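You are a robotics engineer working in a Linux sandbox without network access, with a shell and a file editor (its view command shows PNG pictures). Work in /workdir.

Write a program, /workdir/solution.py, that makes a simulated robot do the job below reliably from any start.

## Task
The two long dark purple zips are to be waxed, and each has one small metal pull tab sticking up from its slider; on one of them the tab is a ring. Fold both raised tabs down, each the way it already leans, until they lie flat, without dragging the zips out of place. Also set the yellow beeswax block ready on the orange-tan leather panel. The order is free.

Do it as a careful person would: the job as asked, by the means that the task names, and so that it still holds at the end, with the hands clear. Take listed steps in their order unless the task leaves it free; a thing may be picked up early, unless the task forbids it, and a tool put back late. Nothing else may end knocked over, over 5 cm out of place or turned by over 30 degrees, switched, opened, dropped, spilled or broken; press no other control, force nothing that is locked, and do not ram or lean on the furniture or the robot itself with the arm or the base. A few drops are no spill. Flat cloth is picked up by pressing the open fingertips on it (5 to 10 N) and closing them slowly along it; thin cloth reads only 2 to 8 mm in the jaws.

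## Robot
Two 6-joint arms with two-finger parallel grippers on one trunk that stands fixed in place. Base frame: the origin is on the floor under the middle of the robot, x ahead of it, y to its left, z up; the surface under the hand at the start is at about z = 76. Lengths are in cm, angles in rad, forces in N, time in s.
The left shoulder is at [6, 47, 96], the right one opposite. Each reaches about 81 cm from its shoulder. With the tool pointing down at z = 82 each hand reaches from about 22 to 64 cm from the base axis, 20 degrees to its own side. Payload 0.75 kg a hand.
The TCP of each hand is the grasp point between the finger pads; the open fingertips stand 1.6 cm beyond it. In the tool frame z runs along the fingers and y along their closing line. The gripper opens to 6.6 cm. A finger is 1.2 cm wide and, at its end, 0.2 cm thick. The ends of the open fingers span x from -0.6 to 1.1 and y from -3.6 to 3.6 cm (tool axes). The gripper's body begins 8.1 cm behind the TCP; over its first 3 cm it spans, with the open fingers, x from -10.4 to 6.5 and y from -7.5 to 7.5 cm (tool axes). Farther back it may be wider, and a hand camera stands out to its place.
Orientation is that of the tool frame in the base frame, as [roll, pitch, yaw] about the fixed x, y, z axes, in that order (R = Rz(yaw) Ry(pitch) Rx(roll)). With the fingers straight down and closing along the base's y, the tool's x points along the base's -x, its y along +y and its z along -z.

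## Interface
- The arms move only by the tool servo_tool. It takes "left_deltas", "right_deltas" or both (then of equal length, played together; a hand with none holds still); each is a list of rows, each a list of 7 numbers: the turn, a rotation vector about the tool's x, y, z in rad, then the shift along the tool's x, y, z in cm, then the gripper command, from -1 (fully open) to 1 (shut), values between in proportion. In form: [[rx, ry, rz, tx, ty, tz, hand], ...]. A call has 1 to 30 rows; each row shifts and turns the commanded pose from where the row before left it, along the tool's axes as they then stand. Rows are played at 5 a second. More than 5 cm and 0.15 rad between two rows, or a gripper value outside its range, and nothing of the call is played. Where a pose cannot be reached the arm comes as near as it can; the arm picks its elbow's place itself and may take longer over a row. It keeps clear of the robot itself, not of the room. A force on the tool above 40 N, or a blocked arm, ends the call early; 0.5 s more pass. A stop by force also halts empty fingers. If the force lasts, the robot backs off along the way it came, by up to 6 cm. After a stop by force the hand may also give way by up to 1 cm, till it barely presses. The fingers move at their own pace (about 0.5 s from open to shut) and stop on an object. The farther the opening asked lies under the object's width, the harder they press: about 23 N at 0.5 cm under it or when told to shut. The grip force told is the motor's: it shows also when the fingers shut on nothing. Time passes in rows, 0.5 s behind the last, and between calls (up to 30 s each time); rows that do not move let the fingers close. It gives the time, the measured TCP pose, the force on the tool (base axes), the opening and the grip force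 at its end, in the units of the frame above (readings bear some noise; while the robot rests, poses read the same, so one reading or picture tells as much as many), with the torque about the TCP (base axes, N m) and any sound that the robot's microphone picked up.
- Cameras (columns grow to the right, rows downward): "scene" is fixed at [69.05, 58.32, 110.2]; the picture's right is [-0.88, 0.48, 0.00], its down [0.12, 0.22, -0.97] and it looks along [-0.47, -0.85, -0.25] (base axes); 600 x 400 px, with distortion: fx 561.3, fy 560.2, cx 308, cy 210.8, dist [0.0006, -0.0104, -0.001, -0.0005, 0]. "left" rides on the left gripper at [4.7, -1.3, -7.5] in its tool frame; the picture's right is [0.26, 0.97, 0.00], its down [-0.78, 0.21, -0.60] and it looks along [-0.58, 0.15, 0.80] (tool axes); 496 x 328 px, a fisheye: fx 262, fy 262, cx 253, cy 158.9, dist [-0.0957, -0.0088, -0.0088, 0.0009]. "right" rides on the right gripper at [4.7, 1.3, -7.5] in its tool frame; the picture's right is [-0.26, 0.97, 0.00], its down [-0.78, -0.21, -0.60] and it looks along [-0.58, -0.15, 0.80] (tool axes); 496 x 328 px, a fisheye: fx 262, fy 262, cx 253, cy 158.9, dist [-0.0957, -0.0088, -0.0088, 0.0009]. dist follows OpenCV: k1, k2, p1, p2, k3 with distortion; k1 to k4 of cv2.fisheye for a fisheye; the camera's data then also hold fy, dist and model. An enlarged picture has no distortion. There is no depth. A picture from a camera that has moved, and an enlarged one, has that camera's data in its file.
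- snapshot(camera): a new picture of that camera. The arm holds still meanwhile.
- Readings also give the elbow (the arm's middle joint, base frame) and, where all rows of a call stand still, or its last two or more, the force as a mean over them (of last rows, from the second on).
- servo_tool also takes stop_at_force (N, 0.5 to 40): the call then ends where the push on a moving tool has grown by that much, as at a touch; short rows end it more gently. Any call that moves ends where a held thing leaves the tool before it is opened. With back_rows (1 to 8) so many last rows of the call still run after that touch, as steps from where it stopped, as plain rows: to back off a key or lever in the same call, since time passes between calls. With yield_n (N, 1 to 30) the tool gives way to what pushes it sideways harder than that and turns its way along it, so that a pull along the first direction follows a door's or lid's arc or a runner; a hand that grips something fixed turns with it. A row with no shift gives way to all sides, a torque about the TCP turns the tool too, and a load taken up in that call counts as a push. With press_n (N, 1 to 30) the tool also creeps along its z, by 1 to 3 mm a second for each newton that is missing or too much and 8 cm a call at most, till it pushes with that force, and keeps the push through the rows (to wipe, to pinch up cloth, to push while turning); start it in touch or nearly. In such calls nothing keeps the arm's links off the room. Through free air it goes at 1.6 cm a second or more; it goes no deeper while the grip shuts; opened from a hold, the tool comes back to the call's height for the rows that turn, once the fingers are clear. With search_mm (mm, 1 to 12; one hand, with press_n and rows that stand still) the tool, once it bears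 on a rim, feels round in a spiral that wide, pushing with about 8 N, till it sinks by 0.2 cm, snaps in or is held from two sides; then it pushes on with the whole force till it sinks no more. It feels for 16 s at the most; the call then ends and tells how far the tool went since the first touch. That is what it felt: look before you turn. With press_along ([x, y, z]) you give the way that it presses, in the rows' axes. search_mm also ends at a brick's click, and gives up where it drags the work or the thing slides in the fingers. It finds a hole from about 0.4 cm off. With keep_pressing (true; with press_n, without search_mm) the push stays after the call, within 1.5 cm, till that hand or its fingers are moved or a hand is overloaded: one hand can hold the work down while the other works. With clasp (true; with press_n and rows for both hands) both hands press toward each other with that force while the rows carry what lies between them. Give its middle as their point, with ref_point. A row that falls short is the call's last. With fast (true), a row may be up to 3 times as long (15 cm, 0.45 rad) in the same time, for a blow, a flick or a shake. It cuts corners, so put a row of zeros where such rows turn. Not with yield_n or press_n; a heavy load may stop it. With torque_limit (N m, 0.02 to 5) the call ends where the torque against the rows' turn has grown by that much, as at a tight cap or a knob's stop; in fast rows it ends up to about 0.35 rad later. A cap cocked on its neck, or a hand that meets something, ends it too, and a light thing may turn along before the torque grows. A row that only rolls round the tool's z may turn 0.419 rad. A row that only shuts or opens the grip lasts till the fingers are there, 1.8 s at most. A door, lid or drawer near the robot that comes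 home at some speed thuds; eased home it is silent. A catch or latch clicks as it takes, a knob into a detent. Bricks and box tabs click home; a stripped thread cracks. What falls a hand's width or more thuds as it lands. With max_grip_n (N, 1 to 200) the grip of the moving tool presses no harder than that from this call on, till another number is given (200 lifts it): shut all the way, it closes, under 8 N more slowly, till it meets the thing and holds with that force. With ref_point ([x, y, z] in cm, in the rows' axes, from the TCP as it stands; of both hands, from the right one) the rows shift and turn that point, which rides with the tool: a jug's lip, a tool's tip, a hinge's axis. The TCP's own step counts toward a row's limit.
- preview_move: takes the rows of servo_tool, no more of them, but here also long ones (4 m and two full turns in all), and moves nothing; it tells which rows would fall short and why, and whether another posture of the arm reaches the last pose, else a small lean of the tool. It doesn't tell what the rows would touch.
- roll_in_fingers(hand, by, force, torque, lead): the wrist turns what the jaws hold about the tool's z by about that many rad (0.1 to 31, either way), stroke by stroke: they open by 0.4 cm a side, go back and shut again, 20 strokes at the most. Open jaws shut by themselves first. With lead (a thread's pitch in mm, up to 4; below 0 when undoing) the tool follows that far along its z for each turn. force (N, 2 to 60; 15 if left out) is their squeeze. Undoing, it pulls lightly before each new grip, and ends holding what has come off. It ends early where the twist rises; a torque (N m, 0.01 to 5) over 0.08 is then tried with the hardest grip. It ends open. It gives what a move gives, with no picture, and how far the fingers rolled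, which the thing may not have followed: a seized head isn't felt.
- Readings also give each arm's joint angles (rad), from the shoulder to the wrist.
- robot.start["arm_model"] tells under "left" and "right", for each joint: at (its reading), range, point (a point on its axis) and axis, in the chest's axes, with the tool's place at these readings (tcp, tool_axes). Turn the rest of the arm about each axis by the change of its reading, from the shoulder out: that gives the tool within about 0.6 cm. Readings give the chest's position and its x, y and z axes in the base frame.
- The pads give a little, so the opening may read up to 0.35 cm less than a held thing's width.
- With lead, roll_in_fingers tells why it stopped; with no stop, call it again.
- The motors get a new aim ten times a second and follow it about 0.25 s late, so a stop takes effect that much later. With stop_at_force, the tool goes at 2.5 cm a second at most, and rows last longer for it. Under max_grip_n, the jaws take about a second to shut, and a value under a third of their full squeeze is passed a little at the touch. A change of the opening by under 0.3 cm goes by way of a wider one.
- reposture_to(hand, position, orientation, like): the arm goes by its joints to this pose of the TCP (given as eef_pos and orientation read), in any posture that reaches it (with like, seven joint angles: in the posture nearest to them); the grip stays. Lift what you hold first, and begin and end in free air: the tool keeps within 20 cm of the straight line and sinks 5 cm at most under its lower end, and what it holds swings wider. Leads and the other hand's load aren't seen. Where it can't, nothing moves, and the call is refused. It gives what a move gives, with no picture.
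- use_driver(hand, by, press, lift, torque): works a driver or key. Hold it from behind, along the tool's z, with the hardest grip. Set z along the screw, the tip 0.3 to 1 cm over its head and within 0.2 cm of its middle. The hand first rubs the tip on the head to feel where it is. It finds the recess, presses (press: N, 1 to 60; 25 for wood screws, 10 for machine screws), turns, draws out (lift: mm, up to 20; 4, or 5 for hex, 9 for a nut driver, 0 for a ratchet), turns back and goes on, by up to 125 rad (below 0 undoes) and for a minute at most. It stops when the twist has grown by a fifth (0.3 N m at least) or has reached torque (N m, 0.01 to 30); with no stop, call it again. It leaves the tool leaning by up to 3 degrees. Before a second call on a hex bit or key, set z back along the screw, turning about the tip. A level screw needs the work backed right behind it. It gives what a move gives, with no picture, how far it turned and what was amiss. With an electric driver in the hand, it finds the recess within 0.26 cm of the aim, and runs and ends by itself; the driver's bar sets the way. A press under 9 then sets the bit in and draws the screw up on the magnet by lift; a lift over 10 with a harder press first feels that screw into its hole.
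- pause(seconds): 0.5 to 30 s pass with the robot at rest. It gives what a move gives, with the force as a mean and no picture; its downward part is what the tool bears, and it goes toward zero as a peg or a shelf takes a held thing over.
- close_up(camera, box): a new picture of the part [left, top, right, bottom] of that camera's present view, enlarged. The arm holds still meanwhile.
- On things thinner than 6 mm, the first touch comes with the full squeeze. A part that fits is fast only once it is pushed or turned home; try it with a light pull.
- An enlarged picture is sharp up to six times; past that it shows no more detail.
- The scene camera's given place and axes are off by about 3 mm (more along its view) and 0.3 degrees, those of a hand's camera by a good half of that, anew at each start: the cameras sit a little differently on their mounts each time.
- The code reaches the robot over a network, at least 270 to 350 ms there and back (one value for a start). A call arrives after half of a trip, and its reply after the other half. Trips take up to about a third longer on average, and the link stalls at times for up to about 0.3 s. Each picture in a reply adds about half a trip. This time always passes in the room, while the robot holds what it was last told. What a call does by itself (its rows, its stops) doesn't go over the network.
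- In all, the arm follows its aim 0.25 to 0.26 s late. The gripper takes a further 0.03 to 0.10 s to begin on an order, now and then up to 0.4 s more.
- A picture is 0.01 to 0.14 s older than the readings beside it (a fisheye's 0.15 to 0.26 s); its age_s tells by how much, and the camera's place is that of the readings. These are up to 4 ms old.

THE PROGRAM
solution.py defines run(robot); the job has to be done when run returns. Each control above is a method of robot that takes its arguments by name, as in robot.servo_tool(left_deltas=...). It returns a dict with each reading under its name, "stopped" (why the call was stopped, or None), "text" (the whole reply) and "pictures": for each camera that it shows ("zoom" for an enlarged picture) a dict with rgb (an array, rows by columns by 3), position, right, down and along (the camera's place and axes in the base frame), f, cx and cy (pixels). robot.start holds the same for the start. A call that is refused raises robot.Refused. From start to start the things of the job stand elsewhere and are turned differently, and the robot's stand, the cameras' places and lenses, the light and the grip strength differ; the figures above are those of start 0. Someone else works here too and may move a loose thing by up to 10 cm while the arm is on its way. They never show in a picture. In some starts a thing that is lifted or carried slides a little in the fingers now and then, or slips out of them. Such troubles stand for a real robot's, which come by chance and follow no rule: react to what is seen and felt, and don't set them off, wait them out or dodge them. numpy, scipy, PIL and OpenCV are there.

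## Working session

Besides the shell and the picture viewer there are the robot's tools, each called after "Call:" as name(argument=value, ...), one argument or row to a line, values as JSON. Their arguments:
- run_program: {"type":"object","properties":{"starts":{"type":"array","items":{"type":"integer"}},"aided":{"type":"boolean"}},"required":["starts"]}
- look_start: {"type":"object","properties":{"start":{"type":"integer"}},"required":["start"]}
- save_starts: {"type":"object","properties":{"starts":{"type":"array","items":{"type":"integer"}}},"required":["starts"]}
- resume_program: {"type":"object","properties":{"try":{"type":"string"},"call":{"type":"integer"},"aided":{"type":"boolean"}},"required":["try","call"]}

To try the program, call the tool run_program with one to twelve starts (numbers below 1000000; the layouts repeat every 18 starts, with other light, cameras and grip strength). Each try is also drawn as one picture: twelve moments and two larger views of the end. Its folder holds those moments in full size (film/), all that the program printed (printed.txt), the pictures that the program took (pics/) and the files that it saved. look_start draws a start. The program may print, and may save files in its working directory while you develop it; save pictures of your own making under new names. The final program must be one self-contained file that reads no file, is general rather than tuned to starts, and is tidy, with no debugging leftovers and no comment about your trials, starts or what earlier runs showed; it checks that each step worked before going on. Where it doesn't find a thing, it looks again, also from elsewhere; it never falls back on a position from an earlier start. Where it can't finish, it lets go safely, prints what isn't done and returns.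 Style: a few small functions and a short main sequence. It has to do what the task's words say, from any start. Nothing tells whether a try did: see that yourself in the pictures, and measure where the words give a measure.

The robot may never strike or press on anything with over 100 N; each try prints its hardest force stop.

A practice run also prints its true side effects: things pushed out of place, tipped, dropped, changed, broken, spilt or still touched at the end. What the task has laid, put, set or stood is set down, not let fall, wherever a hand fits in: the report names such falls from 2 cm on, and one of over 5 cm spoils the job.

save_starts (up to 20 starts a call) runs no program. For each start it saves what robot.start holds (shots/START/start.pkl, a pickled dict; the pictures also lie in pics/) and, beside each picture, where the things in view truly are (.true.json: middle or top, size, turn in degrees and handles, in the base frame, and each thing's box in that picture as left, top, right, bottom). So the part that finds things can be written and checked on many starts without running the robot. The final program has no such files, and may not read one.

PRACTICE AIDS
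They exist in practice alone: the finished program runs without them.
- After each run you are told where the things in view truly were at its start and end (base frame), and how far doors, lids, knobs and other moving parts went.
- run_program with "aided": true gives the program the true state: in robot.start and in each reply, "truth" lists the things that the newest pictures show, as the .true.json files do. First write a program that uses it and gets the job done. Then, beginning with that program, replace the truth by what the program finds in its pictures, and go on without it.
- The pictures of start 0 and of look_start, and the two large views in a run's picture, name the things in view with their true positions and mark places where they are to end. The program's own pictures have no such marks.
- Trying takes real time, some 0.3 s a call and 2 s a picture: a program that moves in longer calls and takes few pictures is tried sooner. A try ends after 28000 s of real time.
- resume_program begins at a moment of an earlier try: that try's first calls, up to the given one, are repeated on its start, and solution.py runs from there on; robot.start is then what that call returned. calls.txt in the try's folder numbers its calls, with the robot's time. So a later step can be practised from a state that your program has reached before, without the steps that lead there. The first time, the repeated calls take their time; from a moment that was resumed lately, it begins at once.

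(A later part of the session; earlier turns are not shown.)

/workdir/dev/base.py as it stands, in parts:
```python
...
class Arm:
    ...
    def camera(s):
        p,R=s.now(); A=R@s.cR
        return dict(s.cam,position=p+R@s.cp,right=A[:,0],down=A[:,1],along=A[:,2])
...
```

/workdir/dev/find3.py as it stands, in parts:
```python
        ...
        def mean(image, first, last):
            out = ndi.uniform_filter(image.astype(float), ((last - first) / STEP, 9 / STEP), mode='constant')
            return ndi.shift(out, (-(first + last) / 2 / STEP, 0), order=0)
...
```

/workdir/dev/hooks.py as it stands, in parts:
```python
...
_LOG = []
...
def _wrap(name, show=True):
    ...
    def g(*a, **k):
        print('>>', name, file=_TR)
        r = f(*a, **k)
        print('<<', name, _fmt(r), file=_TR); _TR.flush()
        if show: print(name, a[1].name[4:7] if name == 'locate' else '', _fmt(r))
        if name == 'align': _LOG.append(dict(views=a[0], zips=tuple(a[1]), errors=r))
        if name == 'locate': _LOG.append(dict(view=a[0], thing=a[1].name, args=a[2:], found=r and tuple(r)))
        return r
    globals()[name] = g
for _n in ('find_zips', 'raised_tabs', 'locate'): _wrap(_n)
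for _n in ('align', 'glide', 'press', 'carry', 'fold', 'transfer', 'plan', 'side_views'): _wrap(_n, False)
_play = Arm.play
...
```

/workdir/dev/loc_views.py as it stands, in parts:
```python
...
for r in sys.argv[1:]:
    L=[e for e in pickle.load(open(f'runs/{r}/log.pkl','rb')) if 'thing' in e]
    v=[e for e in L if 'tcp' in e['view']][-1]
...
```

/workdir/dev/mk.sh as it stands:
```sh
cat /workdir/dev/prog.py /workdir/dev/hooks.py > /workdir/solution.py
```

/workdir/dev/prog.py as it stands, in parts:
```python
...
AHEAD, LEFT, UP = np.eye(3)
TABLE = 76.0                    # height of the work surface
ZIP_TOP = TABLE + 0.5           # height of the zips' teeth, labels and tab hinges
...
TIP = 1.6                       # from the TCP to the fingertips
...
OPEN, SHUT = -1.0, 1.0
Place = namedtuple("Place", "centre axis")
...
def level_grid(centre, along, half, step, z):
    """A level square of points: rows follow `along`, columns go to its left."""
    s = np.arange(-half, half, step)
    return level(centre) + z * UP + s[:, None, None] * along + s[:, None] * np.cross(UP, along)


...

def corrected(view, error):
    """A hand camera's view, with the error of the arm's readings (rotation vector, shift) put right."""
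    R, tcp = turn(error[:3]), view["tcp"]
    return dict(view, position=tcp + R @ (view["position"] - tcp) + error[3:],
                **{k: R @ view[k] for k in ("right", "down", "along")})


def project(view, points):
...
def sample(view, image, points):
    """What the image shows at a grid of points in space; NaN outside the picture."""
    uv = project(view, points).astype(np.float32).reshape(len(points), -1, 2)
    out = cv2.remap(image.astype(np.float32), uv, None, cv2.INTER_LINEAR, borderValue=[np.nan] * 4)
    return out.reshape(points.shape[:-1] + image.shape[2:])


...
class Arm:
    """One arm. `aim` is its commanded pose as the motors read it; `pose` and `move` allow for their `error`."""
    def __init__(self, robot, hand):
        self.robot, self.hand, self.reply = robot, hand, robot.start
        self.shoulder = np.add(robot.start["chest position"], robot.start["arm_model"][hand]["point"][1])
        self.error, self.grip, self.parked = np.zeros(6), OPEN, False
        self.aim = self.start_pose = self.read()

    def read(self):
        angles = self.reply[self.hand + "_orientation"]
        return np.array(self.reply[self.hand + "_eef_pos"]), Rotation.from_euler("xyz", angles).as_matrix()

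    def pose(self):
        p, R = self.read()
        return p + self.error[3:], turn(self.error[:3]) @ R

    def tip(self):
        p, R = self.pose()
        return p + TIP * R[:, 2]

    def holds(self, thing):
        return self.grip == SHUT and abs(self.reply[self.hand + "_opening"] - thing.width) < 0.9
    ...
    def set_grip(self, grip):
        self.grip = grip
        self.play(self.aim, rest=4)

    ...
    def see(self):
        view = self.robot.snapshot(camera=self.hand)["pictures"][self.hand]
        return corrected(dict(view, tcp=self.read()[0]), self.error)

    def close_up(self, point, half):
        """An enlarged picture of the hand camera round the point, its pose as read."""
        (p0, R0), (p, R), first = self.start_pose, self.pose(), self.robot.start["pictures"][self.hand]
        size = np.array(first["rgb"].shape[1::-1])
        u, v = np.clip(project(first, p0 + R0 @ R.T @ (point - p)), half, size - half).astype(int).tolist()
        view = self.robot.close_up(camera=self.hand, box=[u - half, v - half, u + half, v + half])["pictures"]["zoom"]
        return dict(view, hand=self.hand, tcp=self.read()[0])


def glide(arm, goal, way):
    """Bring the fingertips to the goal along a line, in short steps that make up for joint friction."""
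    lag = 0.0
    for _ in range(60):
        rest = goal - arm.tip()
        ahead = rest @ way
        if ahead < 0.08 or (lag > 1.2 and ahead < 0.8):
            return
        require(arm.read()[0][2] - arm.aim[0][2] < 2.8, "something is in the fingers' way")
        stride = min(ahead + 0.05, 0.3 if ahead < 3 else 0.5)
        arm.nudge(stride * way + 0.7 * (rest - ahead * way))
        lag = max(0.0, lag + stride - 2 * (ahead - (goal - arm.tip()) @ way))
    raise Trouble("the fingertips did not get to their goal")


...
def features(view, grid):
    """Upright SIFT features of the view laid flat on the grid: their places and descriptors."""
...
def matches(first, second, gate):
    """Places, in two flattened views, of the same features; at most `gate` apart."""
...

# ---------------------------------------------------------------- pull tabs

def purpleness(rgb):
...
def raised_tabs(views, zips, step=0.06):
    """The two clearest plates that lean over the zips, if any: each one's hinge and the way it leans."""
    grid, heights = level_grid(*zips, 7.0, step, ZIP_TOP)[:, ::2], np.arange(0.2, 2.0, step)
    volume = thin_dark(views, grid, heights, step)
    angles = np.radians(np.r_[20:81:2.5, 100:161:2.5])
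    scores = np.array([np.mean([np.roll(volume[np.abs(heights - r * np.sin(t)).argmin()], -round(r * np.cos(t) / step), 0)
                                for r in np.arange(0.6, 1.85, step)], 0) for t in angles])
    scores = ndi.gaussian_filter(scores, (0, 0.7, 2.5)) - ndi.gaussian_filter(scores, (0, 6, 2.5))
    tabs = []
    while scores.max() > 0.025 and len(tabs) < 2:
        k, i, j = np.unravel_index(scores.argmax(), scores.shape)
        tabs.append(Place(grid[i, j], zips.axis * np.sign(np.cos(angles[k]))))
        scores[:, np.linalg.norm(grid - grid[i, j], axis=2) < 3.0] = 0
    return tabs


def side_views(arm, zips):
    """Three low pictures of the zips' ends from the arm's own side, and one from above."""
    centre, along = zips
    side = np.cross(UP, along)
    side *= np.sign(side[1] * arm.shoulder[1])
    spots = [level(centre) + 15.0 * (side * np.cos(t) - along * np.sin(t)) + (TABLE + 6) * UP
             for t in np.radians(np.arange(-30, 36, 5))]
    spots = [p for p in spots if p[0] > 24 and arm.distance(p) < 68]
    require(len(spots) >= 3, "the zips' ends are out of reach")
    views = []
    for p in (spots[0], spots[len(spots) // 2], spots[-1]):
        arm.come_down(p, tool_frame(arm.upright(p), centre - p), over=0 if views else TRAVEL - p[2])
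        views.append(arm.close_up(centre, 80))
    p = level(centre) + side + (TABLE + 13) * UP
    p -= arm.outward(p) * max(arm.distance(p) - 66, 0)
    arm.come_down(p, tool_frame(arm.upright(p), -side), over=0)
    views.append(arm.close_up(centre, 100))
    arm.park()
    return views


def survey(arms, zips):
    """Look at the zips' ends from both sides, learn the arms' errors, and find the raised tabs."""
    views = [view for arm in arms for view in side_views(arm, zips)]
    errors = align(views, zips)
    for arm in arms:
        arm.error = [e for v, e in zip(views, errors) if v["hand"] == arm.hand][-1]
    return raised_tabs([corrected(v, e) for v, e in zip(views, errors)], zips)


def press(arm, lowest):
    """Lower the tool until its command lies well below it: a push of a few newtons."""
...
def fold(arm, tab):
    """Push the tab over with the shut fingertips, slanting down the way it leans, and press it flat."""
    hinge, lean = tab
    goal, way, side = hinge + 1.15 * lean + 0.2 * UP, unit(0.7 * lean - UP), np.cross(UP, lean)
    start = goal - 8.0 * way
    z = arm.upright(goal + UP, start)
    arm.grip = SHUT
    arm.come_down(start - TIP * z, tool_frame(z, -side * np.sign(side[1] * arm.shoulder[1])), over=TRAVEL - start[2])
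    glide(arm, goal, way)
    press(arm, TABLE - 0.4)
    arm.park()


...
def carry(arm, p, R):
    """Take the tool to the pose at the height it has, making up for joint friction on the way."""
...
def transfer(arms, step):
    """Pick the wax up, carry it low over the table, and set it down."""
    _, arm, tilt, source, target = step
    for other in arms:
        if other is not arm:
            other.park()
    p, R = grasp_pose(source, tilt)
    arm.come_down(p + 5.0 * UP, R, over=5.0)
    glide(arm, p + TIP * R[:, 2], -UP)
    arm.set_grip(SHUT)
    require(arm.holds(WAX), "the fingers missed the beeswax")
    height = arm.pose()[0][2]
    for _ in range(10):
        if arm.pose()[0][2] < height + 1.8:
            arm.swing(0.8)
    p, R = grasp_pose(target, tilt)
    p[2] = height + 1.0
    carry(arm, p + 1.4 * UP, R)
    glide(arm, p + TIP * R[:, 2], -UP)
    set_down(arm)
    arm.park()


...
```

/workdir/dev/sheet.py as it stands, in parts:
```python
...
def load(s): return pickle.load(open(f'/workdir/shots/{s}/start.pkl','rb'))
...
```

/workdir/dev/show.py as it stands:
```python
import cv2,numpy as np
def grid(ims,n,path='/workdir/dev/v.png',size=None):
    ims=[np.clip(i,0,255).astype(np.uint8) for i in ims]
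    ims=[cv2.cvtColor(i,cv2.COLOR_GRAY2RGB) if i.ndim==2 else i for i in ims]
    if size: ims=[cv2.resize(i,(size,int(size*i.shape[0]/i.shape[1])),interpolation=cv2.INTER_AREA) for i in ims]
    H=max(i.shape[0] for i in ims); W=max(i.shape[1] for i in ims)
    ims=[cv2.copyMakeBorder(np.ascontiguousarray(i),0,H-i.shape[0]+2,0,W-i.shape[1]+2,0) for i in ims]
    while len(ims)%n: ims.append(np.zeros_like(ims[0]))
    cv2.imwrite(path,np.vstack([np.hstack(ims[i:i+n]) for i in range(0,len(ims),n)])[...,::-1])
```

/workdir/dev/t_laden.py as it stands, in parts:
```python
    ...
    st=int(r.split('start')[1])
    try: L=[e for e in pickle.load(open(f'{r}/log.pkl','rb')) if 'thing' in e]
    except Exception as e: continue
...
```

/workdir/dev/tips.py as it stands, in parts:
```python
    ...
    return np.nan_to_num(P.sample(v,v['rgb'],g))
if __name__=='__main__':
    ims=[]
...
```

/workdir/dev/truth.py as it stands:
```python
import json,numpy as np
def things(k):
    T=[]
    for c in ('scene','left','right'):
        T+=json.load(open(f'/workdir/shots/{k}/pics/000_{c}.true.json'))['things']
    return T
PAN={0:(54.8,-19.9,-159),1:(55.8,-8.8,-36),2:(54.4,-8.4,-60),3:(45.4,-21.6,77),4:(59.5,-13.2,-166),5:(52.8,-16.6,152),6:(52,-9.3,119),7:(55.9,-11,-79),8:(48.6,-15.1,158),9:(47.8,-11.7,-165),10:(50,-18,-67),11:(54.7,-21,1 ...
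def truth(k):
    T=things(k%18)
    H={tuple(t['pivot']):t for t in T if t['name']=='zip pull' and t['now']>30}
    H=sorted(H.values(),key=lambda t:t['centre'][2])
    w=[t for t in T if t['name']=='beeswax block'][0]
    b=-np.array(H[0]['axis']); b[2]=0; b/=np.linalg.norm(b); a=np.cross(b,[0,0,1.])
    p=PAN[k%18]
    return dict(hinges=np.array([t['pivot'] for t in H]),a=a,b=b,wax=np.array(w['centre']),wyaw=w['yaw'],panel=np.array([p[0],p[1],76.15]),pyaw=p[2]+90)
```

View /workdir/dev/v.png

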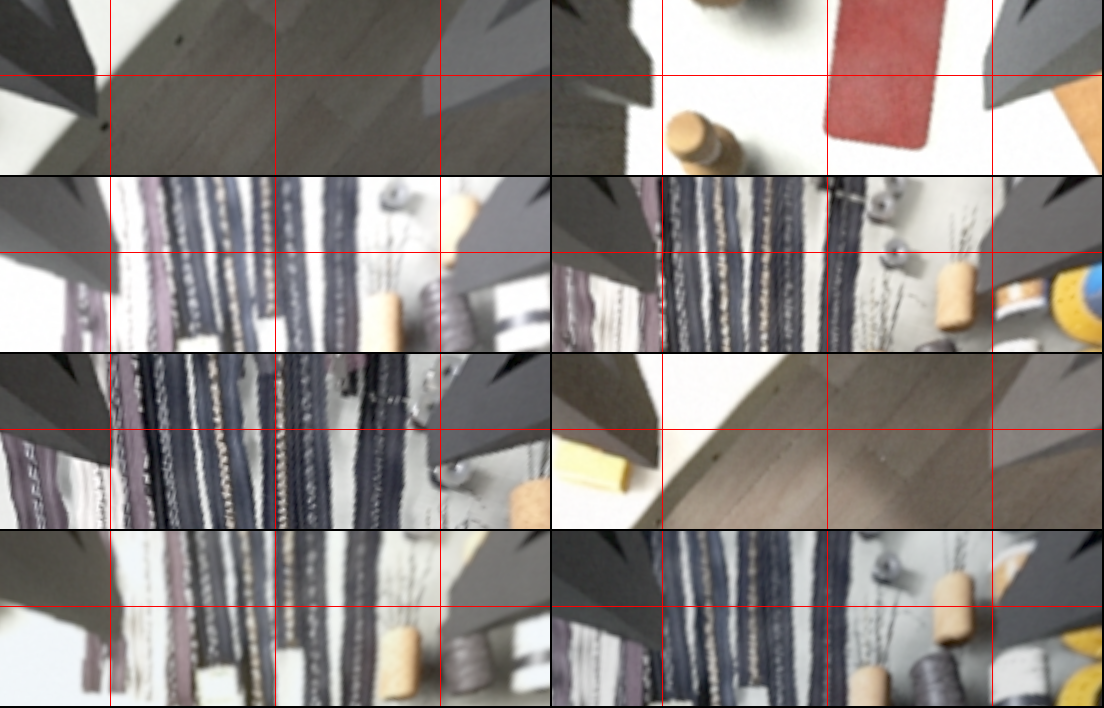

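```bash
cd /workdir; cp dev/prog.py dev/prog_v1.py; python - <<'E'
s=open('dev/prog.py').read()
def rep(a,b):
    global s
    assert s.count(a)==1,a
    s=s.replace(a,b)
rep('''        self.error, self.grip, self.parked = np.zeros(6), OPEN, False
        self.aim = self.start_pose = self.read()
''','''        self.error, self.grip, self.parked = np.zeros(6), OPEN, False
        self.aim = self.read()
        self.camera = in_frame(robot.start["pictures"][hand], *self.aim)     # in tool axes
        self.fingertips = np.array([0.0, 0.0, TIP])                          # in tool axes
''')
rep('''        return p + TIP * R[:, 2]

    def holds''','''        return p + R @ self.fingertips

    def holds''')
rep('''        (p0, R0), (p, R), first = self.start_pose, self.pose(), self.robot.start["pictures"][self.hand]
        size = np.array(first["rgb"].shape[1::-1])
        u, v = np.clip(project(first, p0 + R0 @ R.T @ (point - p)), half, size - half).astype(int).tolist()
''','''        (p, R), size = self.pose(), np.array(self.camera["rgb"].shape[1::-1])
        u, v = np.clip(project(self.camera, (point - p) @ R), half, size - half).astype(int).tolist()
''')
rep('''def corrected(view, error):''','''def in_frame(view, origin, R):
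    return dict(view, position=(view["position"] - origin) @ R, **{k: view[k] @ R for k in ("right", "down", "along")})


def corrected(view, error):''')
rep('''# ---------------------------------------------------------------- pull tabs
''','''def find_fingertips(camera, pictures):
    """The middle between the open fingers' ends as the hand camera, with its mounting error, sees it."""
    shifts, edges = np.arange(-0.8, 0.8, 0.02), 0.0
    for picture, y in itertools.product(pictures, (-3.3, 3.3)):
        patch = np.array([[[x, y + s, TIP] for s in shifts] for x in np.linspace(-0.1, 0.5, 13)])
        profile = np.log(sample(camera, picture["rgb"].mean(2) + 10, patch)).mean(0)
        edges += np.sqrt(abs(ndi.gaussian_filter1d(profile, 2, order=1)))
    return np.array([0.0, shifts[ndi.gaussian_filter1d(edges, 3).argmax()], TIP])


def drift(arm, reference, point):
    """The level shift that brings what the hand camera now shows round the point onto the reference view."""
    grid, view = level_grid(point, AHEAD, 5.0, 0.03, ZIP_TOP), corrected(arm.close_up(point, 120), arm.error)
    seen, known = matches(features(view, grid), features(reference, grid), 1.5)
    return np.median(known - seen, 0) if len(seen) else np.zeros(3)


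# ---------------------------------------------------------------- pull tabs
''')
rep('''    views = []
    for p in (spots[0]''','''    views, pictures = [], []
    for p in (spots[0]''')
rep('''        views.append(arm.close_up(centre, 80))
''','''        views.append(arm.close_up(centre, 80))
        pictures.append(arm.see())
''')
rep('''    views.append(arm.close_up(centre, 100))
''','''    views.append(arm.close_up(centre, 100))
    arm.fingertips = find_fingertips(arm.camera, pictures + [arm.see()])
''')
rep('''    for arm in arms:
        arm.error = [e for v, e in zip(views, errors) if v["hand"] == arm.hand][-1]
    return raised_tabs([corrected(v, e) for v, e in zip(views, errors)], zips)
''','''    views = [corrected(v, e) for v, e in zip(views, errors)]
    for arm in arms:
        arm.overview, arm.error = [(v, e) for v, e in zip(views, errors) if v["hand"] == arm.hand][-1]
    return raised_tabs(views, zips)
''')
rep('''hinge + 1.15 * lean + 0.2 * UP''','''hinge + 0.9 * lean + 0.2 * UP''')
rep('''    glide(arm, goal, way)
    press(arm, TABLE - 0.4)
''','''    glide(arm, goal - 3.5 * way, way)
    arm.error[3:] += drift(arm, arm.overview, hinge)
    glide(arm, goal, way)
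    press(arm, TABLE - 0.4)
''')
rep('''        if arm.pose()[0][2] < height + 1.8:''','''        if arm.pose()[0][2] < height + 2.7:''')
rep('''    carry(arm, p + 1.4 * UP, R)''','''    carry(arm, p + 2.7 * UP, R)''')
rep('''    glide(arm, p + TIP * R[:, 2], -UP)
    arm.set_grip(SHUT)''','''    glide(arm, p + TIP * R[:, 2], -UP)
    arm.set_grip(SHUT)''')
rep('''self.error, self.grip, self.parked = np.zeros(6), OPEN, False''','''self.error, self.grip, self.parked, self.overview = np.zeros(6), OPEN, False, None''')
open('dev/prog.py','w').write(s)
h=open('dev/hooks.py').read()
h=h.replace("""        if name == 'locate': _LOG""","""        if name == 'find_fingertips': _LOG.append(dict(camera=a[0], pictures=[p['rgb'] for p in a[1]], tips=r))
        if name == 'locate': _LOG""")
h=h.replace("for _n in ('find_zips', 'raised_tabs', 'locate'): _wrap(_n)","for _n in ('raised_tabs', 'drift'): _wrap(_n)")
h=h.replace("for _n in ('align',","for _n in ('find_zips', 'locate', 'find_fingertips', 'align',")
h+='''
_cu = Arm.close_up
def _cu2(self, point, half):
    v = _cu(self, point, half)
    if half > 100: _LOG.append(dict(near=corrected(v, self.error), ref=self.overview, point=point, tip=self.tip()))
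    return v
Arm.close_up = _cu2
'''
open('dev/hooks.py','w').write(h)
E
sh dev/mk.sh; python - <<'E'
import sys,pickle,numpy as np
sys.path.insert(0,'/workdir/dev')
import prog as P
from scipy.spatial.transform import Rotation
for k,h in ((58,'left'),(67,'right'),(28,'left'),(56,'left'),(69,'left')):
    s=pickle.load(open(f'/workdir/shots/{k}/start.pkl','rb'))
    v=s['pictures'][h]; p=np.array(s[h+'_eef_pos']); R=Rotation.from_euler('xyz',s[h+'_orientation']).as_matrix()
    c=P.in_frame(v,p,R); print(k,type(v['right']),P.find_fingertips(c,[v]))
E
```

```text
58 <class 'numpy.ndarray'> [ 0.   -0.32  1.6 ]
67 <class 'numpy.ndarray'> [ 0.  -0.2  1.6]
28 <class 'numpy.ndarray'> [0.   0.18 1.6 ]
56 <class 'numpy.ndarray'> [ 0.   -0.06  1.6 ]
69 <class 'numpy.ndarray'> [0.   0.22 1.6 ]
```

Call:
run_program(
  starts=[58,67,57,9],
  aided=true,
)

```text
start 58: the program ran to its end; ended at 336 s after 212 calls; force stops 0; side effects: none; picture: runs/014_start58/film.png
truly, at the start (base frame, cm): zip pull middle [58.5, 6.4, 77.2], turned to 60.0 degrees (shut 0.0, open 165.0); zip pull middle [58.9, 13.7, 77.3], turned to 60.0 degrees (shut 0.0, open 165.0); beeswax block middle [43.8, -1.9, 77.0], turned -99.0 degrees; stiff leather panel middle [59.5, -13.2, 76.1], turned -166.0 degrees; stiff leather panel middle [38.5, -12.4, 76.1], turned -139.0 degrees; felt dauber middle [37.1, -25.1, 78.7], turned -135.0 degrees; stiff leather panel middle [49.9, -23.7, 76.1], turned -130.0 degrees; nail brush middle [46.3, -34.3, 77.7], turned -45.0 degrees; zip pull middle [58.8, 16.6, 76.5], turned to -0.0 degrees (shut 0.0, open 165.0); zip tape middle [58.4, 10.9, 76.4], turned to 0.0 degrees (shut 0.0, open 100.0); zip slider middle [59.4,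 13.2, 76.2], slid to -0.0 (shut 0.0, open 36.4); zip tape middle [57.8, 7.0, 76.2], turned to 0.0 degrees (shut 0.0, open 100.0); zip slider middle [58.1, 6.9, 76.2], slid to 0.0 (shut 0.0, open 31.2); zip tape middle [60.5, 12.4, 76.3], turned to -0.0 degrees (shut 0.0, open 100.0); zip tape middle [61.1, 14.0, 76.1], turned to -0.0 degrees (shut 0.0, open 100.0); zip pull middle [62.8, 19.7, 76.7], turned to -0.0 degrees (shut 0.0, open 165.0)
truly, at the end (base frame, cm): zip pull middle [58.9, 6.0, 76.5], turned to -0.0 degrees (shut 0.0, open 165.0); zip pull middle [58.7, 14.0, 76.5], turned to -0.0 degrees (shut 0.0, open 165.0); beeswax block middle [59.4, -13.4, 77.3], turned -105.0 degrees; stiff leather panel middle [59.4, -13.2, 76.1], turned -166.0 degrees; felt dauber middle [37.1, -25.1, 78.7], turned -135.0 degrees; nail brush middle [46.3, -34.3, 77.7], turned -45.0 degrees; stiff leather panel middle [49.9, -23.7, 76.1], turned -130.0 degrees; stiff leather panel middle [38.5, -12.4, 76.1], turned -139.0 degrees; empty bobbin middle [60.1, -31.8, 76.6], turned -55.0 degrees; empty bobbin middle [63.6, -28.3, 76.6], turned -95.0 degrees
truly, parts that move: zip pull turns from 0 (shut) to 165 (open) degrees: 60 at the start, -0 to 60 on the way, -0 at the end; zip pull turns from 0 (shut) to 165 (open) degrees: 60 at the start, -0 to 60 on the way, -0 at the end; zip pull turns from 0 (shut) to 165 (open) degrees: -0 at the start, -0 to -0 on the way, -0 at the end; zip tape turns from 0 (shut) to 100 (open) degrees: 0 at the start, 0 to 0.4 on the way, 0.1 at the end; zip slider slides from 0 (shut) to 364 (open) mm: -0 at the start, -0 to 0.9 on the way, 0.9 at the end; zip tape turns from 0 (shut) to 100 (open) degrees: 0 at the start, -0.2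 to 0 on the way, 0 at the end; zip slider slides from 0 (shut) to 312 (open) mm: 0 at the start, 0 to 1.2 on the way, 1.1 at the end; zip tape turns from 0 (shut) to 100 (open) degrees: -0 at the start, -0 to 0.3 on the way, -0 at the end
raised_tabs  [(59.24,13.07,133) (58.21,6.44,-47)]
drift  [-0.   0.1  0. ]
drift  [ 0.13 -0.01  0.  ]
raised_tabs  []
Done: folding the two tabs flat.
Done: setting the beeswax on the panel.

start 67: the program ran to its end; ended at 311 s after 208 calls; force stops 0; side effects: none; picture: runs/014_start67/film.png
truly, at the start (base frame, cm): zip pull middle [36.9, -9.1, 77.2], turned to 60.0 degrees (shut 0.0, open 165.0); zip pull middle [32.0, -3.7, 77.3], turned to 60.0 degrees (shut 0.0, open 165.0); beeswax block middle [31.6, -20.4, 77.0], turned -164.0 degrees; stiff leather panel middle [46.8, -20.4, 76.1], turned -124.0 degrees; felt dauber middle [44.0, -46.5, 78.7], turned -90.0 degrees; stiff leather panel middle [36.0, -36.5, 76.1], turned -94.0 degrees; stiff leather panel middle [52.0, -36.5, 76.1], turned -85.0 degrees; zip pull middle [35.0, -0.2, 76.5], turned to -0.0 degrees (shut 0.0, open 165.0); zip tape middle [38.0, 2.6, 76.2], turned to -0.4 degrees (shut 0.0, open 100.0); zip pull middle [30.5, 3.3, 76.7], turned to -0.0 degrees (shut 0.0, open 165.0); zip tape middle [32.1, 3.3, 76.4], turned to 0.9 degrees (shut 0.0, open 100.0); zip slider middle [31.8, 3.2, 76.4], slid to 0.0 (shut 0.0, open 31.7); zip tape middle [34.4, -0.2, 76.3], turned to 0.4 degrees (shut 0.0, open 100.0); zip slider middle [35.9, -0.3, 76.2], slid to 0.0 (shut 0.0, open 38.2); zip tape middle [39.2, 5.5, 76.1], turned to -0.0 degrees (shut 0.0, open 100.0); zip pull middle [31.2, 7.9, 76.5], turned to -0.0 degrees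 (shut 0.0, open 165.0)
truly, at the end (base frame, cm): zip pull middle [37.5, -9.1, 76.5], turned to -0.0 degrees (shut 0.0, open 165.0); zip pull middle [31.5, -3.7, 76.5], turned to -0.0 degrees (shut 0.0, open 165.0); beeswax block middle [46.4, -20.3, 77.3], turned 147.0 degrees; stiff leather panel middle [46.8, -20.4, 76.1], turned -124.0 degrees; thread cone middle [35.3, 32.3, 80.8], turned 105.0 degrees; thread cone middle [43.0, 32.0, 80.8], turned -93.0 degrees; clear cone sleeve middle [43.0, 32.0, 80.1], turned -93.0 degrees; linen thread roll middle [35.4, 24.6, 77.9], turned -92.0 degrees; stiff leather panel middle [36.0, -36.5, 76.1], turned -94.0 degrees; linen thread roll middle [35.3, 18.8, 77.7], turned -102.0 degrees; thread spool middle [43.2, 24.7, 77.7], turned -96.0 degrees; thread cone middle [50.6, 32.2, 80.8], turned -90.0 degrees; felt dauber middle [44.0, -46.5, 78.7], turned -90.0 degrees; thread end middle [33.5, 17.3, 76.0]; plain needle cork middle [41.7, 20.0, 77.4], turned 52.0 degrees; clear cone sleeve middle [50.6, 32.2, 80.1], turned -90.0 degrees
truly, parts that move: zip pull turns from 0 (shut) to 165 (open) degrees: 60 at the start, -0.1 to 60 on the way, -0.1 at the end; zip pull turns from 0 (shut) to 165 (open) degrees: 60 at the start, 4.3 to 60 on the way, 4.3 at the end; zip pull turns from 0 (shut) to 165 (open) degrees: -0 at the start, -0 to -0 on the way, -0 at the end; zip tape turns from 0 (shut) to 100 (open) degrees: -0.4 at the start, -0.4 to -0.3 on the way, -0.3 at the end; zip pull turns from 0 (shut) to 165 (open) degrees: -0 at the start, -0 to -0 on the way, -0 at the end; zip tape turns from 0 (shut) to 100 (open) degrees: 0.9 at the start, 0.8 to 0.9 on the way, 0.8 at the end; zip slider slides from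 0 (shut) to 317 (open) mm: 0 at the start, 0 to 0 on the way, 0 at the end; zip tape turns from 0 (shut) to 100 (open) degrees: 0.4 at the start, 0.4 to 0.6 on the way, 0.6 at the end
raised_tabs  [(36.43,-9.22,-5) (32.44,-3.71,175)]
drift  [0.11 0.04 0.  ]
drift  [ 0.   -0.15  0.  ]
raised_tabs  []
Done: folding the two tabs flat.
Done: setting the beeswax on the panel.

start 57: the program ran to its end; ended at 334 s after 220 calls; force stops 0; side effects: none; picture: runs/014_start57/film.png
truly, at the start (base frame, cm): zip pull middle [36.9, -4.1, 77.2], turned to 60.0 degrees (shut 0.0, open 165.0); zip pull middle [32.0, 1.3, 77.3], turned to 60.0 degrees (shut 0.0, open 165.0); beeswax block middle [31.2, -20.6, 77.0], turned 125.0 degrees; stiff leather panel middle [45.4, -21.6, 76.1], turned 77.0 degrees; felt dauber middle [44.0, -41.5, 78.7], turned -90.0 degrees; zip pull middle [30.5, 8.3, 76.7], turned to -0.0 degrees (shut 0.0, open 165.0); zip tape middle [32.1, 8.3, 76.4], turned to 0.9 degrees (shut 0.0, open 100.0); zip slider middle [31.8, 8.2, 76.4], slid to 0.0 (shut 0.0, open 31.7); zip tape middle [38.0, 7.6, 76.2], turned to -0.4 degrees (shut 0.0, open 100.0); zip tape middle [34.4, 4.8, 76.3], turned to 0.4 degrees (shut 0.0, open 100.0); sewing needle middle [39.6, 18.9, 78.7], turned 56.0 degrees; zip slider middle [35.9, 4.7, 76.2], slid to 0.0 (shut 0.0, open 38.2); zip tape middle [33.1, 12.7, 76.1], turned to 0.3 degrees (shut 0.0, open 100.0); zip tape middle [39.2, 10.5, 76.1], turned to -0.0 degrees (shut 0.0, open 100.0); zip tape middle [38.8, 12.5, 76.1], turned to -0.4 degrees (shut 0.0, open 100.0); zip tape middle [33.3, 3.1, 76.1], turned to -0.0 degrees (shut 0.0, open 100.0)
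truly, at the end (base frame, cm): zip pull middle [37.6, -4.1, 76.5], turned to -0.0 degrees (shut 0.0, open 165.0); zip pull middle [31.5, 1.4, 76.5], turned to -0.0 degrees (shut 0.0, open 165.0); beeswax block middle [45.6, -22.1, 77.3], turned -12.0 degrees; stiff leather panel middle [45.4, -21.6, 76.1], turned 77.0 degrees; thread cone middle [35.3, 37.3, 80.8], turned 105.0 degrees; linen thread roll middle [35.4, 29.6, 77.9], turned -92.0 degrees; thread cone middle [43.0, 37.0, 80.8], turned -93.0 degrees; clear cone sleeve middle [43.0, 37.0, 80.1], turned -93.0 degrees; linen thread roll middle [35.3, 23.8, 77.7], turned -102.0 degrees; stiff leather panel middle [36.0, -31.5, 76.1], turned -94.0 degrees; thread spool middle [43.2, 29.7, 77.7], turned -96.0 degrees; printed needle cork middle [34.5, 18.9, 77.5], turned 64.0 degrees; sewing needle middle [39.2, 19.8, 78.5], turned 57.0 degrees; plain needle cork middle [41.7, 25.0, 77.4], turned 52.0 degrees; sewing needle middle [39.6, 18.9, 78.7], turned 56.0 degrees; sewing needle middle [39.4, 20.2, 77.7], turned 57.0 degrees
truly, parts that move: zip pull turns from 0 (shut) to 165 (open) degrees: 60 at the start, -0 to 60 on the way, -0 at the end; zip pull turns from 0 (shut) to 165 (open) degrees: 60 at the start, -0 to 60 on the way, -0 at the end; zip pull turns from 0 (shut) to 165 (open) degrees: -0 at the start, -0 to -0 on the way, -0 at the end; zip tape turns from 0 (shut) to 100 (open) degrees: 0.9 at the start, 0.8 to 0.9 on the way, 0.8 at the end; zip slider slides from 0 (shut) to 317 (open) mm: 0 at the start, 0 to 0 on the way, 0 at the end; zip tape turns from 0 (shut) to 100 (open) degrees: -0.4 at the start, -0.4 to -0.3 on the way, -0.3 at the end; zip tape turns from 0 (shut) to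 100 (open) degrees: 0.4 at the start, 0.4 to 0.6 on the way, 0.4 at the end; zip slider slides from 0 (shut) to 382 (open) mm: 0 at the start, 0 to 0 on the way, 0 at the end
raised_tabs  [(36.01,-4.38,-6) (31.91,1.14,174)]
drift  [0.08 0.   0.  ]
drift  [ 0.18 -0.03  0.  ]
raised_tabs  []
Done: folding the two tabs flat.
Done: setting the beeswax on the panel.

start 9: the program ran to its end; ended at 423 s after 277 calls; force stops 0; side effects: none; picture: runs/014_start9/film.png
truly, at the start (base frame, cm): zip pull middle [36.9, 0.9, 77.2], turned to 60.0 degrees (shut 0.0, open 165.0); zip pull middle [32.0, 6.3, 77.3], turned to 60.0 degrees (shut 0.0, open 165.0); beeswax block middle [38.8, -9.7, 77.0], turned -80.0 degrees; stiff leather panel middle [47.8, -11.7, 76.1], turned -165.0 degrees; zip tape middle [38.0, 12.6, 76.2], turned to -0.4 degrees (shut 0.0, open 100.0); zip tape middle [39.2, 15.5, 76.1], turned to -0.0 degrees (shut 0.0, open 100.0); zip tape middle [40.9, 9.0, 76.2], turned to -0.5 degrees (shut 0.0, open 100.0); zip pull middle [35.0, 9.8, 76.5], turned to -0.0 degrees (shut 0.0, open 165.0); open-end jacket zip middle [44.1, 12.1, 76.3], turned -90.0 degrees; zip slider middle [35.9, 9.7, 76.2], slid to 0.0 (shut 0.0, open 38.2); zip tape middle [38.8, 17.5, 76.1], turned to -0.4 degrees (shut 0.0, open 100.0); sewing needle middle [39.6, 23.9, 78.7], turned 56.0 degrees; zip tape middle [39.0, 7.7, 76.1], turned to 0.1 degrees (shut 0.0, open 100.0); zip tape middle [34.4, 9.8, 76.3], turned to 0.4 degrees (shut 0.0, open 100.0); sewing needle middle [38.9, 22.9, 77.9], turned 57.0 degrees; sewing needle middle [39.4, 23.4, 78.1], turned 56.0 degrees
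truly, at the end (base frame, cm): zip pull middle [37.4, 0.8, 76.5], turned to -0.0 degrees (shut 0.0, open 165.0); zip pull middle [31.5, 6.4, 76.5], turned to -0.0 degrees (shut 0.0, open 165.0); beeswax block middle [47.7, -11.6, 77.3], turned -70.0 degrees; stiff leather panel middle [47.8, -11.7, 76.1], turned -165.0 degrees; thread cone middle [35.3, 42.3, 80.8], turned 105.0 degrees; linen thread roll middle [35.4, 34.5, 77.9], turned -92.0 degrees; linen thread roll middle [35.3, 28.8, 77.7], turned -102.0 degrees; printed needle cork middle [34.5, 23.9, 77.5], turned 64.0 degrees; thread cone middle [43.0, 42.0, 80.8], turned -93.0 degrees; thread end middle [33.5, 27.3, 76.0]; sewing needle middle [39.2, 24.8, 78.5], turned 57.0 degrees; sewing needle middle [39.6, 23.9, 78.7], turned 56.0 degrees; clear cone sleeve middle [43.0, 42.0, 80.1], turned -93.0 degrees; sewing needle middle [39.5, 24.2, 78.0], turned 56.0 degrees; sewing needle middle [39.4, 23.4, 78.1], turned 56.0 degrees; plain needle cork middle [41.7, 30.0, 77.4], turned 52.0 degrees
truly, parts that move: zip pull turns from 0 (shut) to 165 (open) degrees: 60 at the start, -0 to 60 on the way, -0 at the end; zip pull turns from 0 (shut) to 165 (open) degrees: 60 at the start, 21.1 to 60 on the way, 21.1 at the end; zip tape turns from 0 (shut) to 100 (open) degrees: -0.4 at the start, -0.4 to -0.3 on the way, -0.3 at the end; zip tape turns from 0 (shut) to 100 (open) degrees: -0 at the start, -0 to -0 on the way, -0 at the end; zip tape turns from 0 (shut) to 100 (open) degrees: -0.5 at the start, -0.5 to -0.4 on the way, -0.4 at the end; zip pull turns from 0 (shut) to 165 (open) degrees: -0 at the start, -0 to -0 on the way, -0 at the end; zip slider slides from 0 (shut) to 382 (open) mm: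 0 at the start, 0 to 0 on the way, 0 at the end; zip tape turns from 0 (shut) to 100 (open) degrees: -0.4 at the start, -0.4 to -0.4 on the way, -0.4 at the end
raised_tabs  [(36.49,1.04,-6) (32.55,6.37,174)]
drift  [ 0.04 -0.04  0.  ]
drift  [ 0.05 -0.02  0.  ]
raised_tabs  [(40.79,-3.94,-6)]
drift  [0. 0. 0.]
raised_tabs  []
Done: folding the two tabs flat.
Done: setting the beeswax on the panel.
```

```bash
cd /workdir; python dev/folds.py runs/014_*; grep "<< find_fing" runs/014_*/trace.txt | cut -c1-90; cat > dev/t_tabs.py <<'E'
import sys,pickle,glob,numpy as np
sys.path.insert(0,'dev')
from truth import truth
src=open('dev/prog.py').read()
src=src.replace("while scores.max() > 0.025 and len(tabs) < 2:","while len(tabs) < 4:").replace("tabs.append(Place(grid[i, j], zips.axis * np.sign(np.cos(angles[k]))))","tabs.append((scores.max(), grid[i, j], np.degrees(angles[k])))")
ns={}; exec(src,ns)
def job(r):
    st=int(r.split('start')[1]); T=truth(st); out=[]
    L=[e for e in pickle.load(open(f'{r}/log.pkl','rb')) if 'views' in e]
    for n,e in enumerate(L):
        V=[ns['corrected'](v,x) for v,x in zip(e['views'],e['errors'])]
        tabs=ns['raised_tabs'](V,ns['Place'](*e['zips']))
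        c=T['hinges'].mean(0)
        out.append(f"{r[5:]:12} {n} "+'  '.join(f"{s:.3f}{'*' if np.linalg.norm(T['hinges']-p,axis=1).min()<1.3 else ' '}({(p-c)@T['a']:4.1f},{(p-c)@T['b']:4.1f},{a:3.0f})" for s,p,a in tabs[:3]))
    return out
if __name__=='__main__':
    from multiprocessing import Pool
    with Pool(4) as p:
        for o in p.map(job,sys.argv[1:]): print('\n'.join(o))
E
nproc; time python dev/t_tabs.py runs/01[1-4]_*
```

```text
014_start57   ring e=-0.10 n2 sd0.00 d=0.94 true 0.84 zf76.65 end -0.1 hz76.5 | tab  e=-0.08 n2 sd0.00 d=1.03 true 0.95 zf76.09 end -0.1 hz76.5
014_start58   ring e= 0.10 n3 sd0.01 d=1.04 true 1.14 zf76.44 end -0.1 hz76.5 | tab  e=-0.52 n2 sd0.03 d=1.00 true 0.49 zf76.44 end -0.0 hz76.5
014_start67   ring e=-0.08 n2 sd0.03 d=0.97 true 0.89 zf76.39 end -0.1 hz76.5 | tab  e= 0.13 n2 sd0.02 d=1.13 true 1.27 zf76.48 end -0.2 hz76.5
014_start9    ring e=-0.27 n1 sd0.00 d=0.83 true 0.55 zf76.71 end -0.1 hz76.5 | tab  e= 0.43 n3 sd0.05 d=0.94 true 1.37 zf76.73 end -0.1 hz76.5
ring -0.09 0.13
tab -0.01 0.34
runs/014_start57/trace.txt:<< find_fingertips [0.   0.14 1.6 ]
runs/014_start57/trace.txt:<< find_fingertips [ 0.   -0.38  1.6 ]
runs/014_start57/trace.txt:<< find_fingertips [0.   0.14 1.6 ]
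runs/014_start57/trace.txt:<< find_fingertips [ 0.   -0.38  1.6 ]
runs/014_start58/trace.txt:<< find_fingertips [ 0.   -0.16  1.6 ]
runs/014_start58/trace.txt:<< find_fingertips [ 0.  -0.3  1.6]
runs/014_start58/trace.txt:<< find_fingertips [ 0.   -0.14  1.6 ]
runs/014_start58/trace.txt:<< find_fingertips [ 0.  -0.3  1.6]
runs/014_start67/trace.txt:<< find_fingertips [ 0.   -0.18  1.6 ]
runs/014_start67/trace.txt:<< find_fingertips [ 0.   -0.22  1.6 ]
runs/014_start67/trace.txt:<< find_fingertips [ 0.  -0.2  1.6]
runs/014_start67/trace.txt:<< find_fingertips [ 0.   -0.22  1.6 ]
runs/014_start9/trace.txt:<< find_fingertips [0.   0.28 1.6 ]
runs/014_start9/trace.txt:<< find_fingertips [ 0.   -0.26  1.6 ]
runs/014_start9/trace.txt:<< find_fingertips [0.   0.28 1.6 ]
runs/014_start9/trace.txt:<< find_fingertips [ 0.   -0.26  1.6 ]
runs/014_start9/trace.txt:<< find_fingertips [0.   0.28 1.6 ]
runs/014_start9/trace.txt:<< find_fingertips [ 0.   -0.26  1.6 ]
2
011_start1   0 0.084*(-2.1, 2.9,123)  0.070*( 2.2,-2.3, 63)  0.010 ( 0.1, 5.1, 80)
011_start1   1 0.012*(-2.7, 3.3,155)  0.010 (-0.3, 5.1, 55)  0.006 ( 1.2,-1.6,160)
011_start10  0 0.049*( 2.2,-2.6, 60)  0.044*(-2.0, 2.8,120)  0.009 (-0.2, 5.3, 28)
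011_start10  1 0.010 ( 0.0, 5.5, 38)  0.009 (-3.9, 2.9, 20)  0.007 (-6.7, 4.6,100)
012_start12  0 0.056*( 2.0,-2.6, 60)  0.043*(-2.0, 2.9,125)  0.009 (-0.1, 5.6, 38)
012_start12  1 0.011 (-3.9, 3.3, 30)  0.010 (-0.2, 5.5, 30)  0.007 (-7.1,-6.4,118)
012_start19  0 0.070*(-2.0, 3.0,120)  0.059*( 2.3,-2.1, 60)  0.009 (-0.1, 5.5, 60)
012_start19  1 0.015 ( 7.2, 4.1, 78)  0.015 (-5.9, 5.6,108)  0.008 ( 1.7, 5.3,160)
012_start24  0 0.085*(-2.5, 2.8,120)  0.068*( 1.7,-2.4, 58)  0.012 (-0.2, 5.1, 80)
012_start24  1 0.012*(-3.0, 3.1,155)  0.009 (-0.6, 5.1, 55)  0.005*( 2.0,-2.1,160)
012_start28  0 0.049*( 2.3,-2.4, 60)  0.036*(-1.6, 3.0,128)  0.008 ( 0.4, 5.3, 80)
012_start28  1 0.011 ( 0.1, 5.0, 63)  0.009 (-3.6, 3.6, 35)  0.008 (-6.7, 4.2,100)
012_start34  0 0.085*(-1.6, 2.3,120)  0.063*( 2.6,-2.9, 60)  0.009 ( 1.9, 6.7,155)
012_start34  1 0.010*(-2.0, 2.5,155)  0.008 (-5.5, 7.5, 20)  0.008 ( 0.6, 4.2, 80)
012_start43  0 0.089*( 1.5,-2.6, 55)  0.087*(-2.4, 2.8,123)  0.010 (-0.4, 5.0, 65)
012_start43  1 0.013*(-3.0, 3.2,155)  0.009 (-0.5, 5.0, 60)  0.009 (-7.3, 5.6,100)
012_start8   0 0.049*( 2.0,-2.8, 55)  0.049*(-1.9, 2.5,125)  0.009 (-7.2, 7.0,100)
012_start8   1 0.012 ( 6.9, 4.1, 78)  0.012 (-6.6, 5.1,100)  0.011 (-3.8, 3.1, 30)
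012_start9   0 0.060*( 2.1,-2.5, 60)  0.056*(-1.9, 2.7,125)  0.033 (-9.3,-1.2, 80)
012_start9   1 0.018 ( 6.5,-7.5, 80)  0.014 (-7.2,-6.3,100)  0.011 (-3.9, 3.3, 28)
013_start54  0 0.053*( 1.8,-2.4, 60)  0.048*(-2.2, 3.0,125)  0.010 (-0.4, 5.6, 30)
013_start54  1 0.011 (-0.3, 5.6, 38)  0.011 ( 6.2,-7.2, 80)  0.011 (-7.3,-6.2,115)
013_start56  0 0.088*(-2.2, 2.8,120)  0.072*( 1.7,-2.5, 55)  0.012 ( 4.3,-4.1,140)
013_start56  1 0.013*(-2.8, 3.0,155)  0.012 (-6.1, 8.1, 20)  0.012 ( 7.7, 5.9, 30)
013_start57  0 0.058*( 1.6,-2.8, 60)  0.047*(-2.4, 2.4,125)  0.011 (-6.6, 6.1,100)
013_start57  1 0.015 (-7.5,-6.5,118)  0.013 ( 5.5,-7.9, 48)  0.011 (-4.2, 3.0, 35)
013_start58  0 0.082*(-1.8, 2.5,120)  0.068*( 2.3,-2.9, 55)  0.020 (-7.5, 5.8,100)
013_start58  1 0.011 ( 0.1, 4.7, 53)  0.007 (-5.9, 3.4, 20)  0.006*( 2.8,-2.6,160)
013_start59  0 0.053*( 2.1,-2.1, 60)  0.049*(-1.8, 3.3,125)  0.009 (-6.8, 5.8,100)
013_start59  1 0.019 (-6.7,-6.2,105)  0.018 ( 6.8,-6.6, 80)  0.010 (-3.7, 3.8, 35)
013_start65  0 0.059*( 1.8,-3.3, 55)  0.053*(-2.3, 2.1,120)  0.010 (-7.3, 4.2,100)
013_start65  1 0.010 (-4.1, 2.8, 30)  0.009 (-0.3, 4.1, 63)  0.008 (-6.8, 4.5,100)
013_start67  0 0.046*( 2.1,-2.7, 60)  0.043*(-2.0, 2.7,125)  0.011 (-7.3, 6.9,100)
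013_start67  1 0.008 (-3.9, 3.0, 28)  0.007 ( 0.4, 6.9,102)  0.007 ( 7.1, 5.9, 75)
013_start68  0 0.091*(-1.9, 2.7,120)  0.070*( 2.2,-2.7, 58)  0.012 ( 0.1, 5.1, 55)
013_start68  1 0.011*(-2.5, 3.0,155)  0.010 (-0.0, 4.9, 48)  0.007 (-6.7, 5.1,100)
013_start69  0 0.045*( 2.2,-3.0, 60)  0.041*(-1.8, 2.3,125)  0.009 ( 0.2, 4.5, 80)
013_start69  1 0.009 (-3.7, 2.9, 32)  0.009 (-0.0, 4.3, 63)  0.008 (-6.6,-7.1,110)
013_start71  0 0.061*( 2.2,-2.6, 55)  0.045*(-1.8, 2.7,125)  0.013 ( 7.1,-6.5, 78)
013_start71  1 0.013 (-7.0,-6.3,118)  0.012 ( 6.5,-7.5, 80)  0.010 (-3.7, 3.1, 28)
014_start57  0 0.056*( 1.6,-3.0, 60)  0.050*(-2.5, 2.5,120)  0.012 (-6.6, 5.9,100)
014_start57  1 0.018 (-7.5,-6.5,128)  0.017 ( 5.4,-7.8, 40)  0.011 (-4.3, 2.8, 28)
014_start58  0 0.082*(-1.8, 2.5,120)  0.065*( 2.3,-2.9, 55)  0.022 (-7.5, 6.3,100)
014_start58  1 0.010 ( 0.0, 4.8, 48)  0.009 (-3.8, 2.7, 28)  0.005*( 2.8,-2.4,160)
014_start67  0 0.043*( 2.1,-2.8, 63)  0.042*(-2.0, 2.7,125)  0.011 (-7.3, 6.8,100)
014_start67  1 0.010 (-7.3,-6.5,100)  0.009 ( 6.4,-7.6, 80)  0.009 (-4.0, 2.6, 20)
014_start9   0 0.059*( 2.1,-2.5, 60)  0.056*(-1.9, 2.7,125)  0.028 (-9.3,-1.3, 80)
014_start9   1 0.026 ( 6.5,-7.5, 80)  0.025 (-7.5,-6.3, 80)  0.011 ( 0.1, 5.4, 38)
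014_start9   2 0.019 ( 6.5,-7.4, 80)  0.018 (-7.2,-6.3,100)  0.011 (-3.8, 3.4, 30)
real	0m26.795s
user	0m42.941s
sys	0m7.595s
```

```bash
cd /workdir; cat > dev/near.py <<'E'
import pickle,sys,numpy as np,cv2
sys.path.insert(0,'dev')
import prog as P
from show import grid
ims=[]
for r in sys.argv[1:]:
    for e in [e for e in pickle.load(open(f'runs/{r}/log.pkl','rb')) if 'near' in e][:2]:
        v=e['near']; im=(255*(v['rgb']/255.)**0.6).astype(np.uint8).copy()
        for p,c in ((e['tip'],(255,0,0)),(e['point'],(0,255,0))):
            u=P.project(v,p); cv2.drawMarker(im,tuple(np.round(u).astype(int).tolist()),c,0,16,1)
        cv2.putText(im,r,(5,25),0,0.8,(255,255,0),2)
        ims.append(im)
print(ims[0].shape)
grid(ims,3,size=440)
E
python dev/near.py 014_start9 014_start58 014_start57
```

```text
(496, 496, 3)
```

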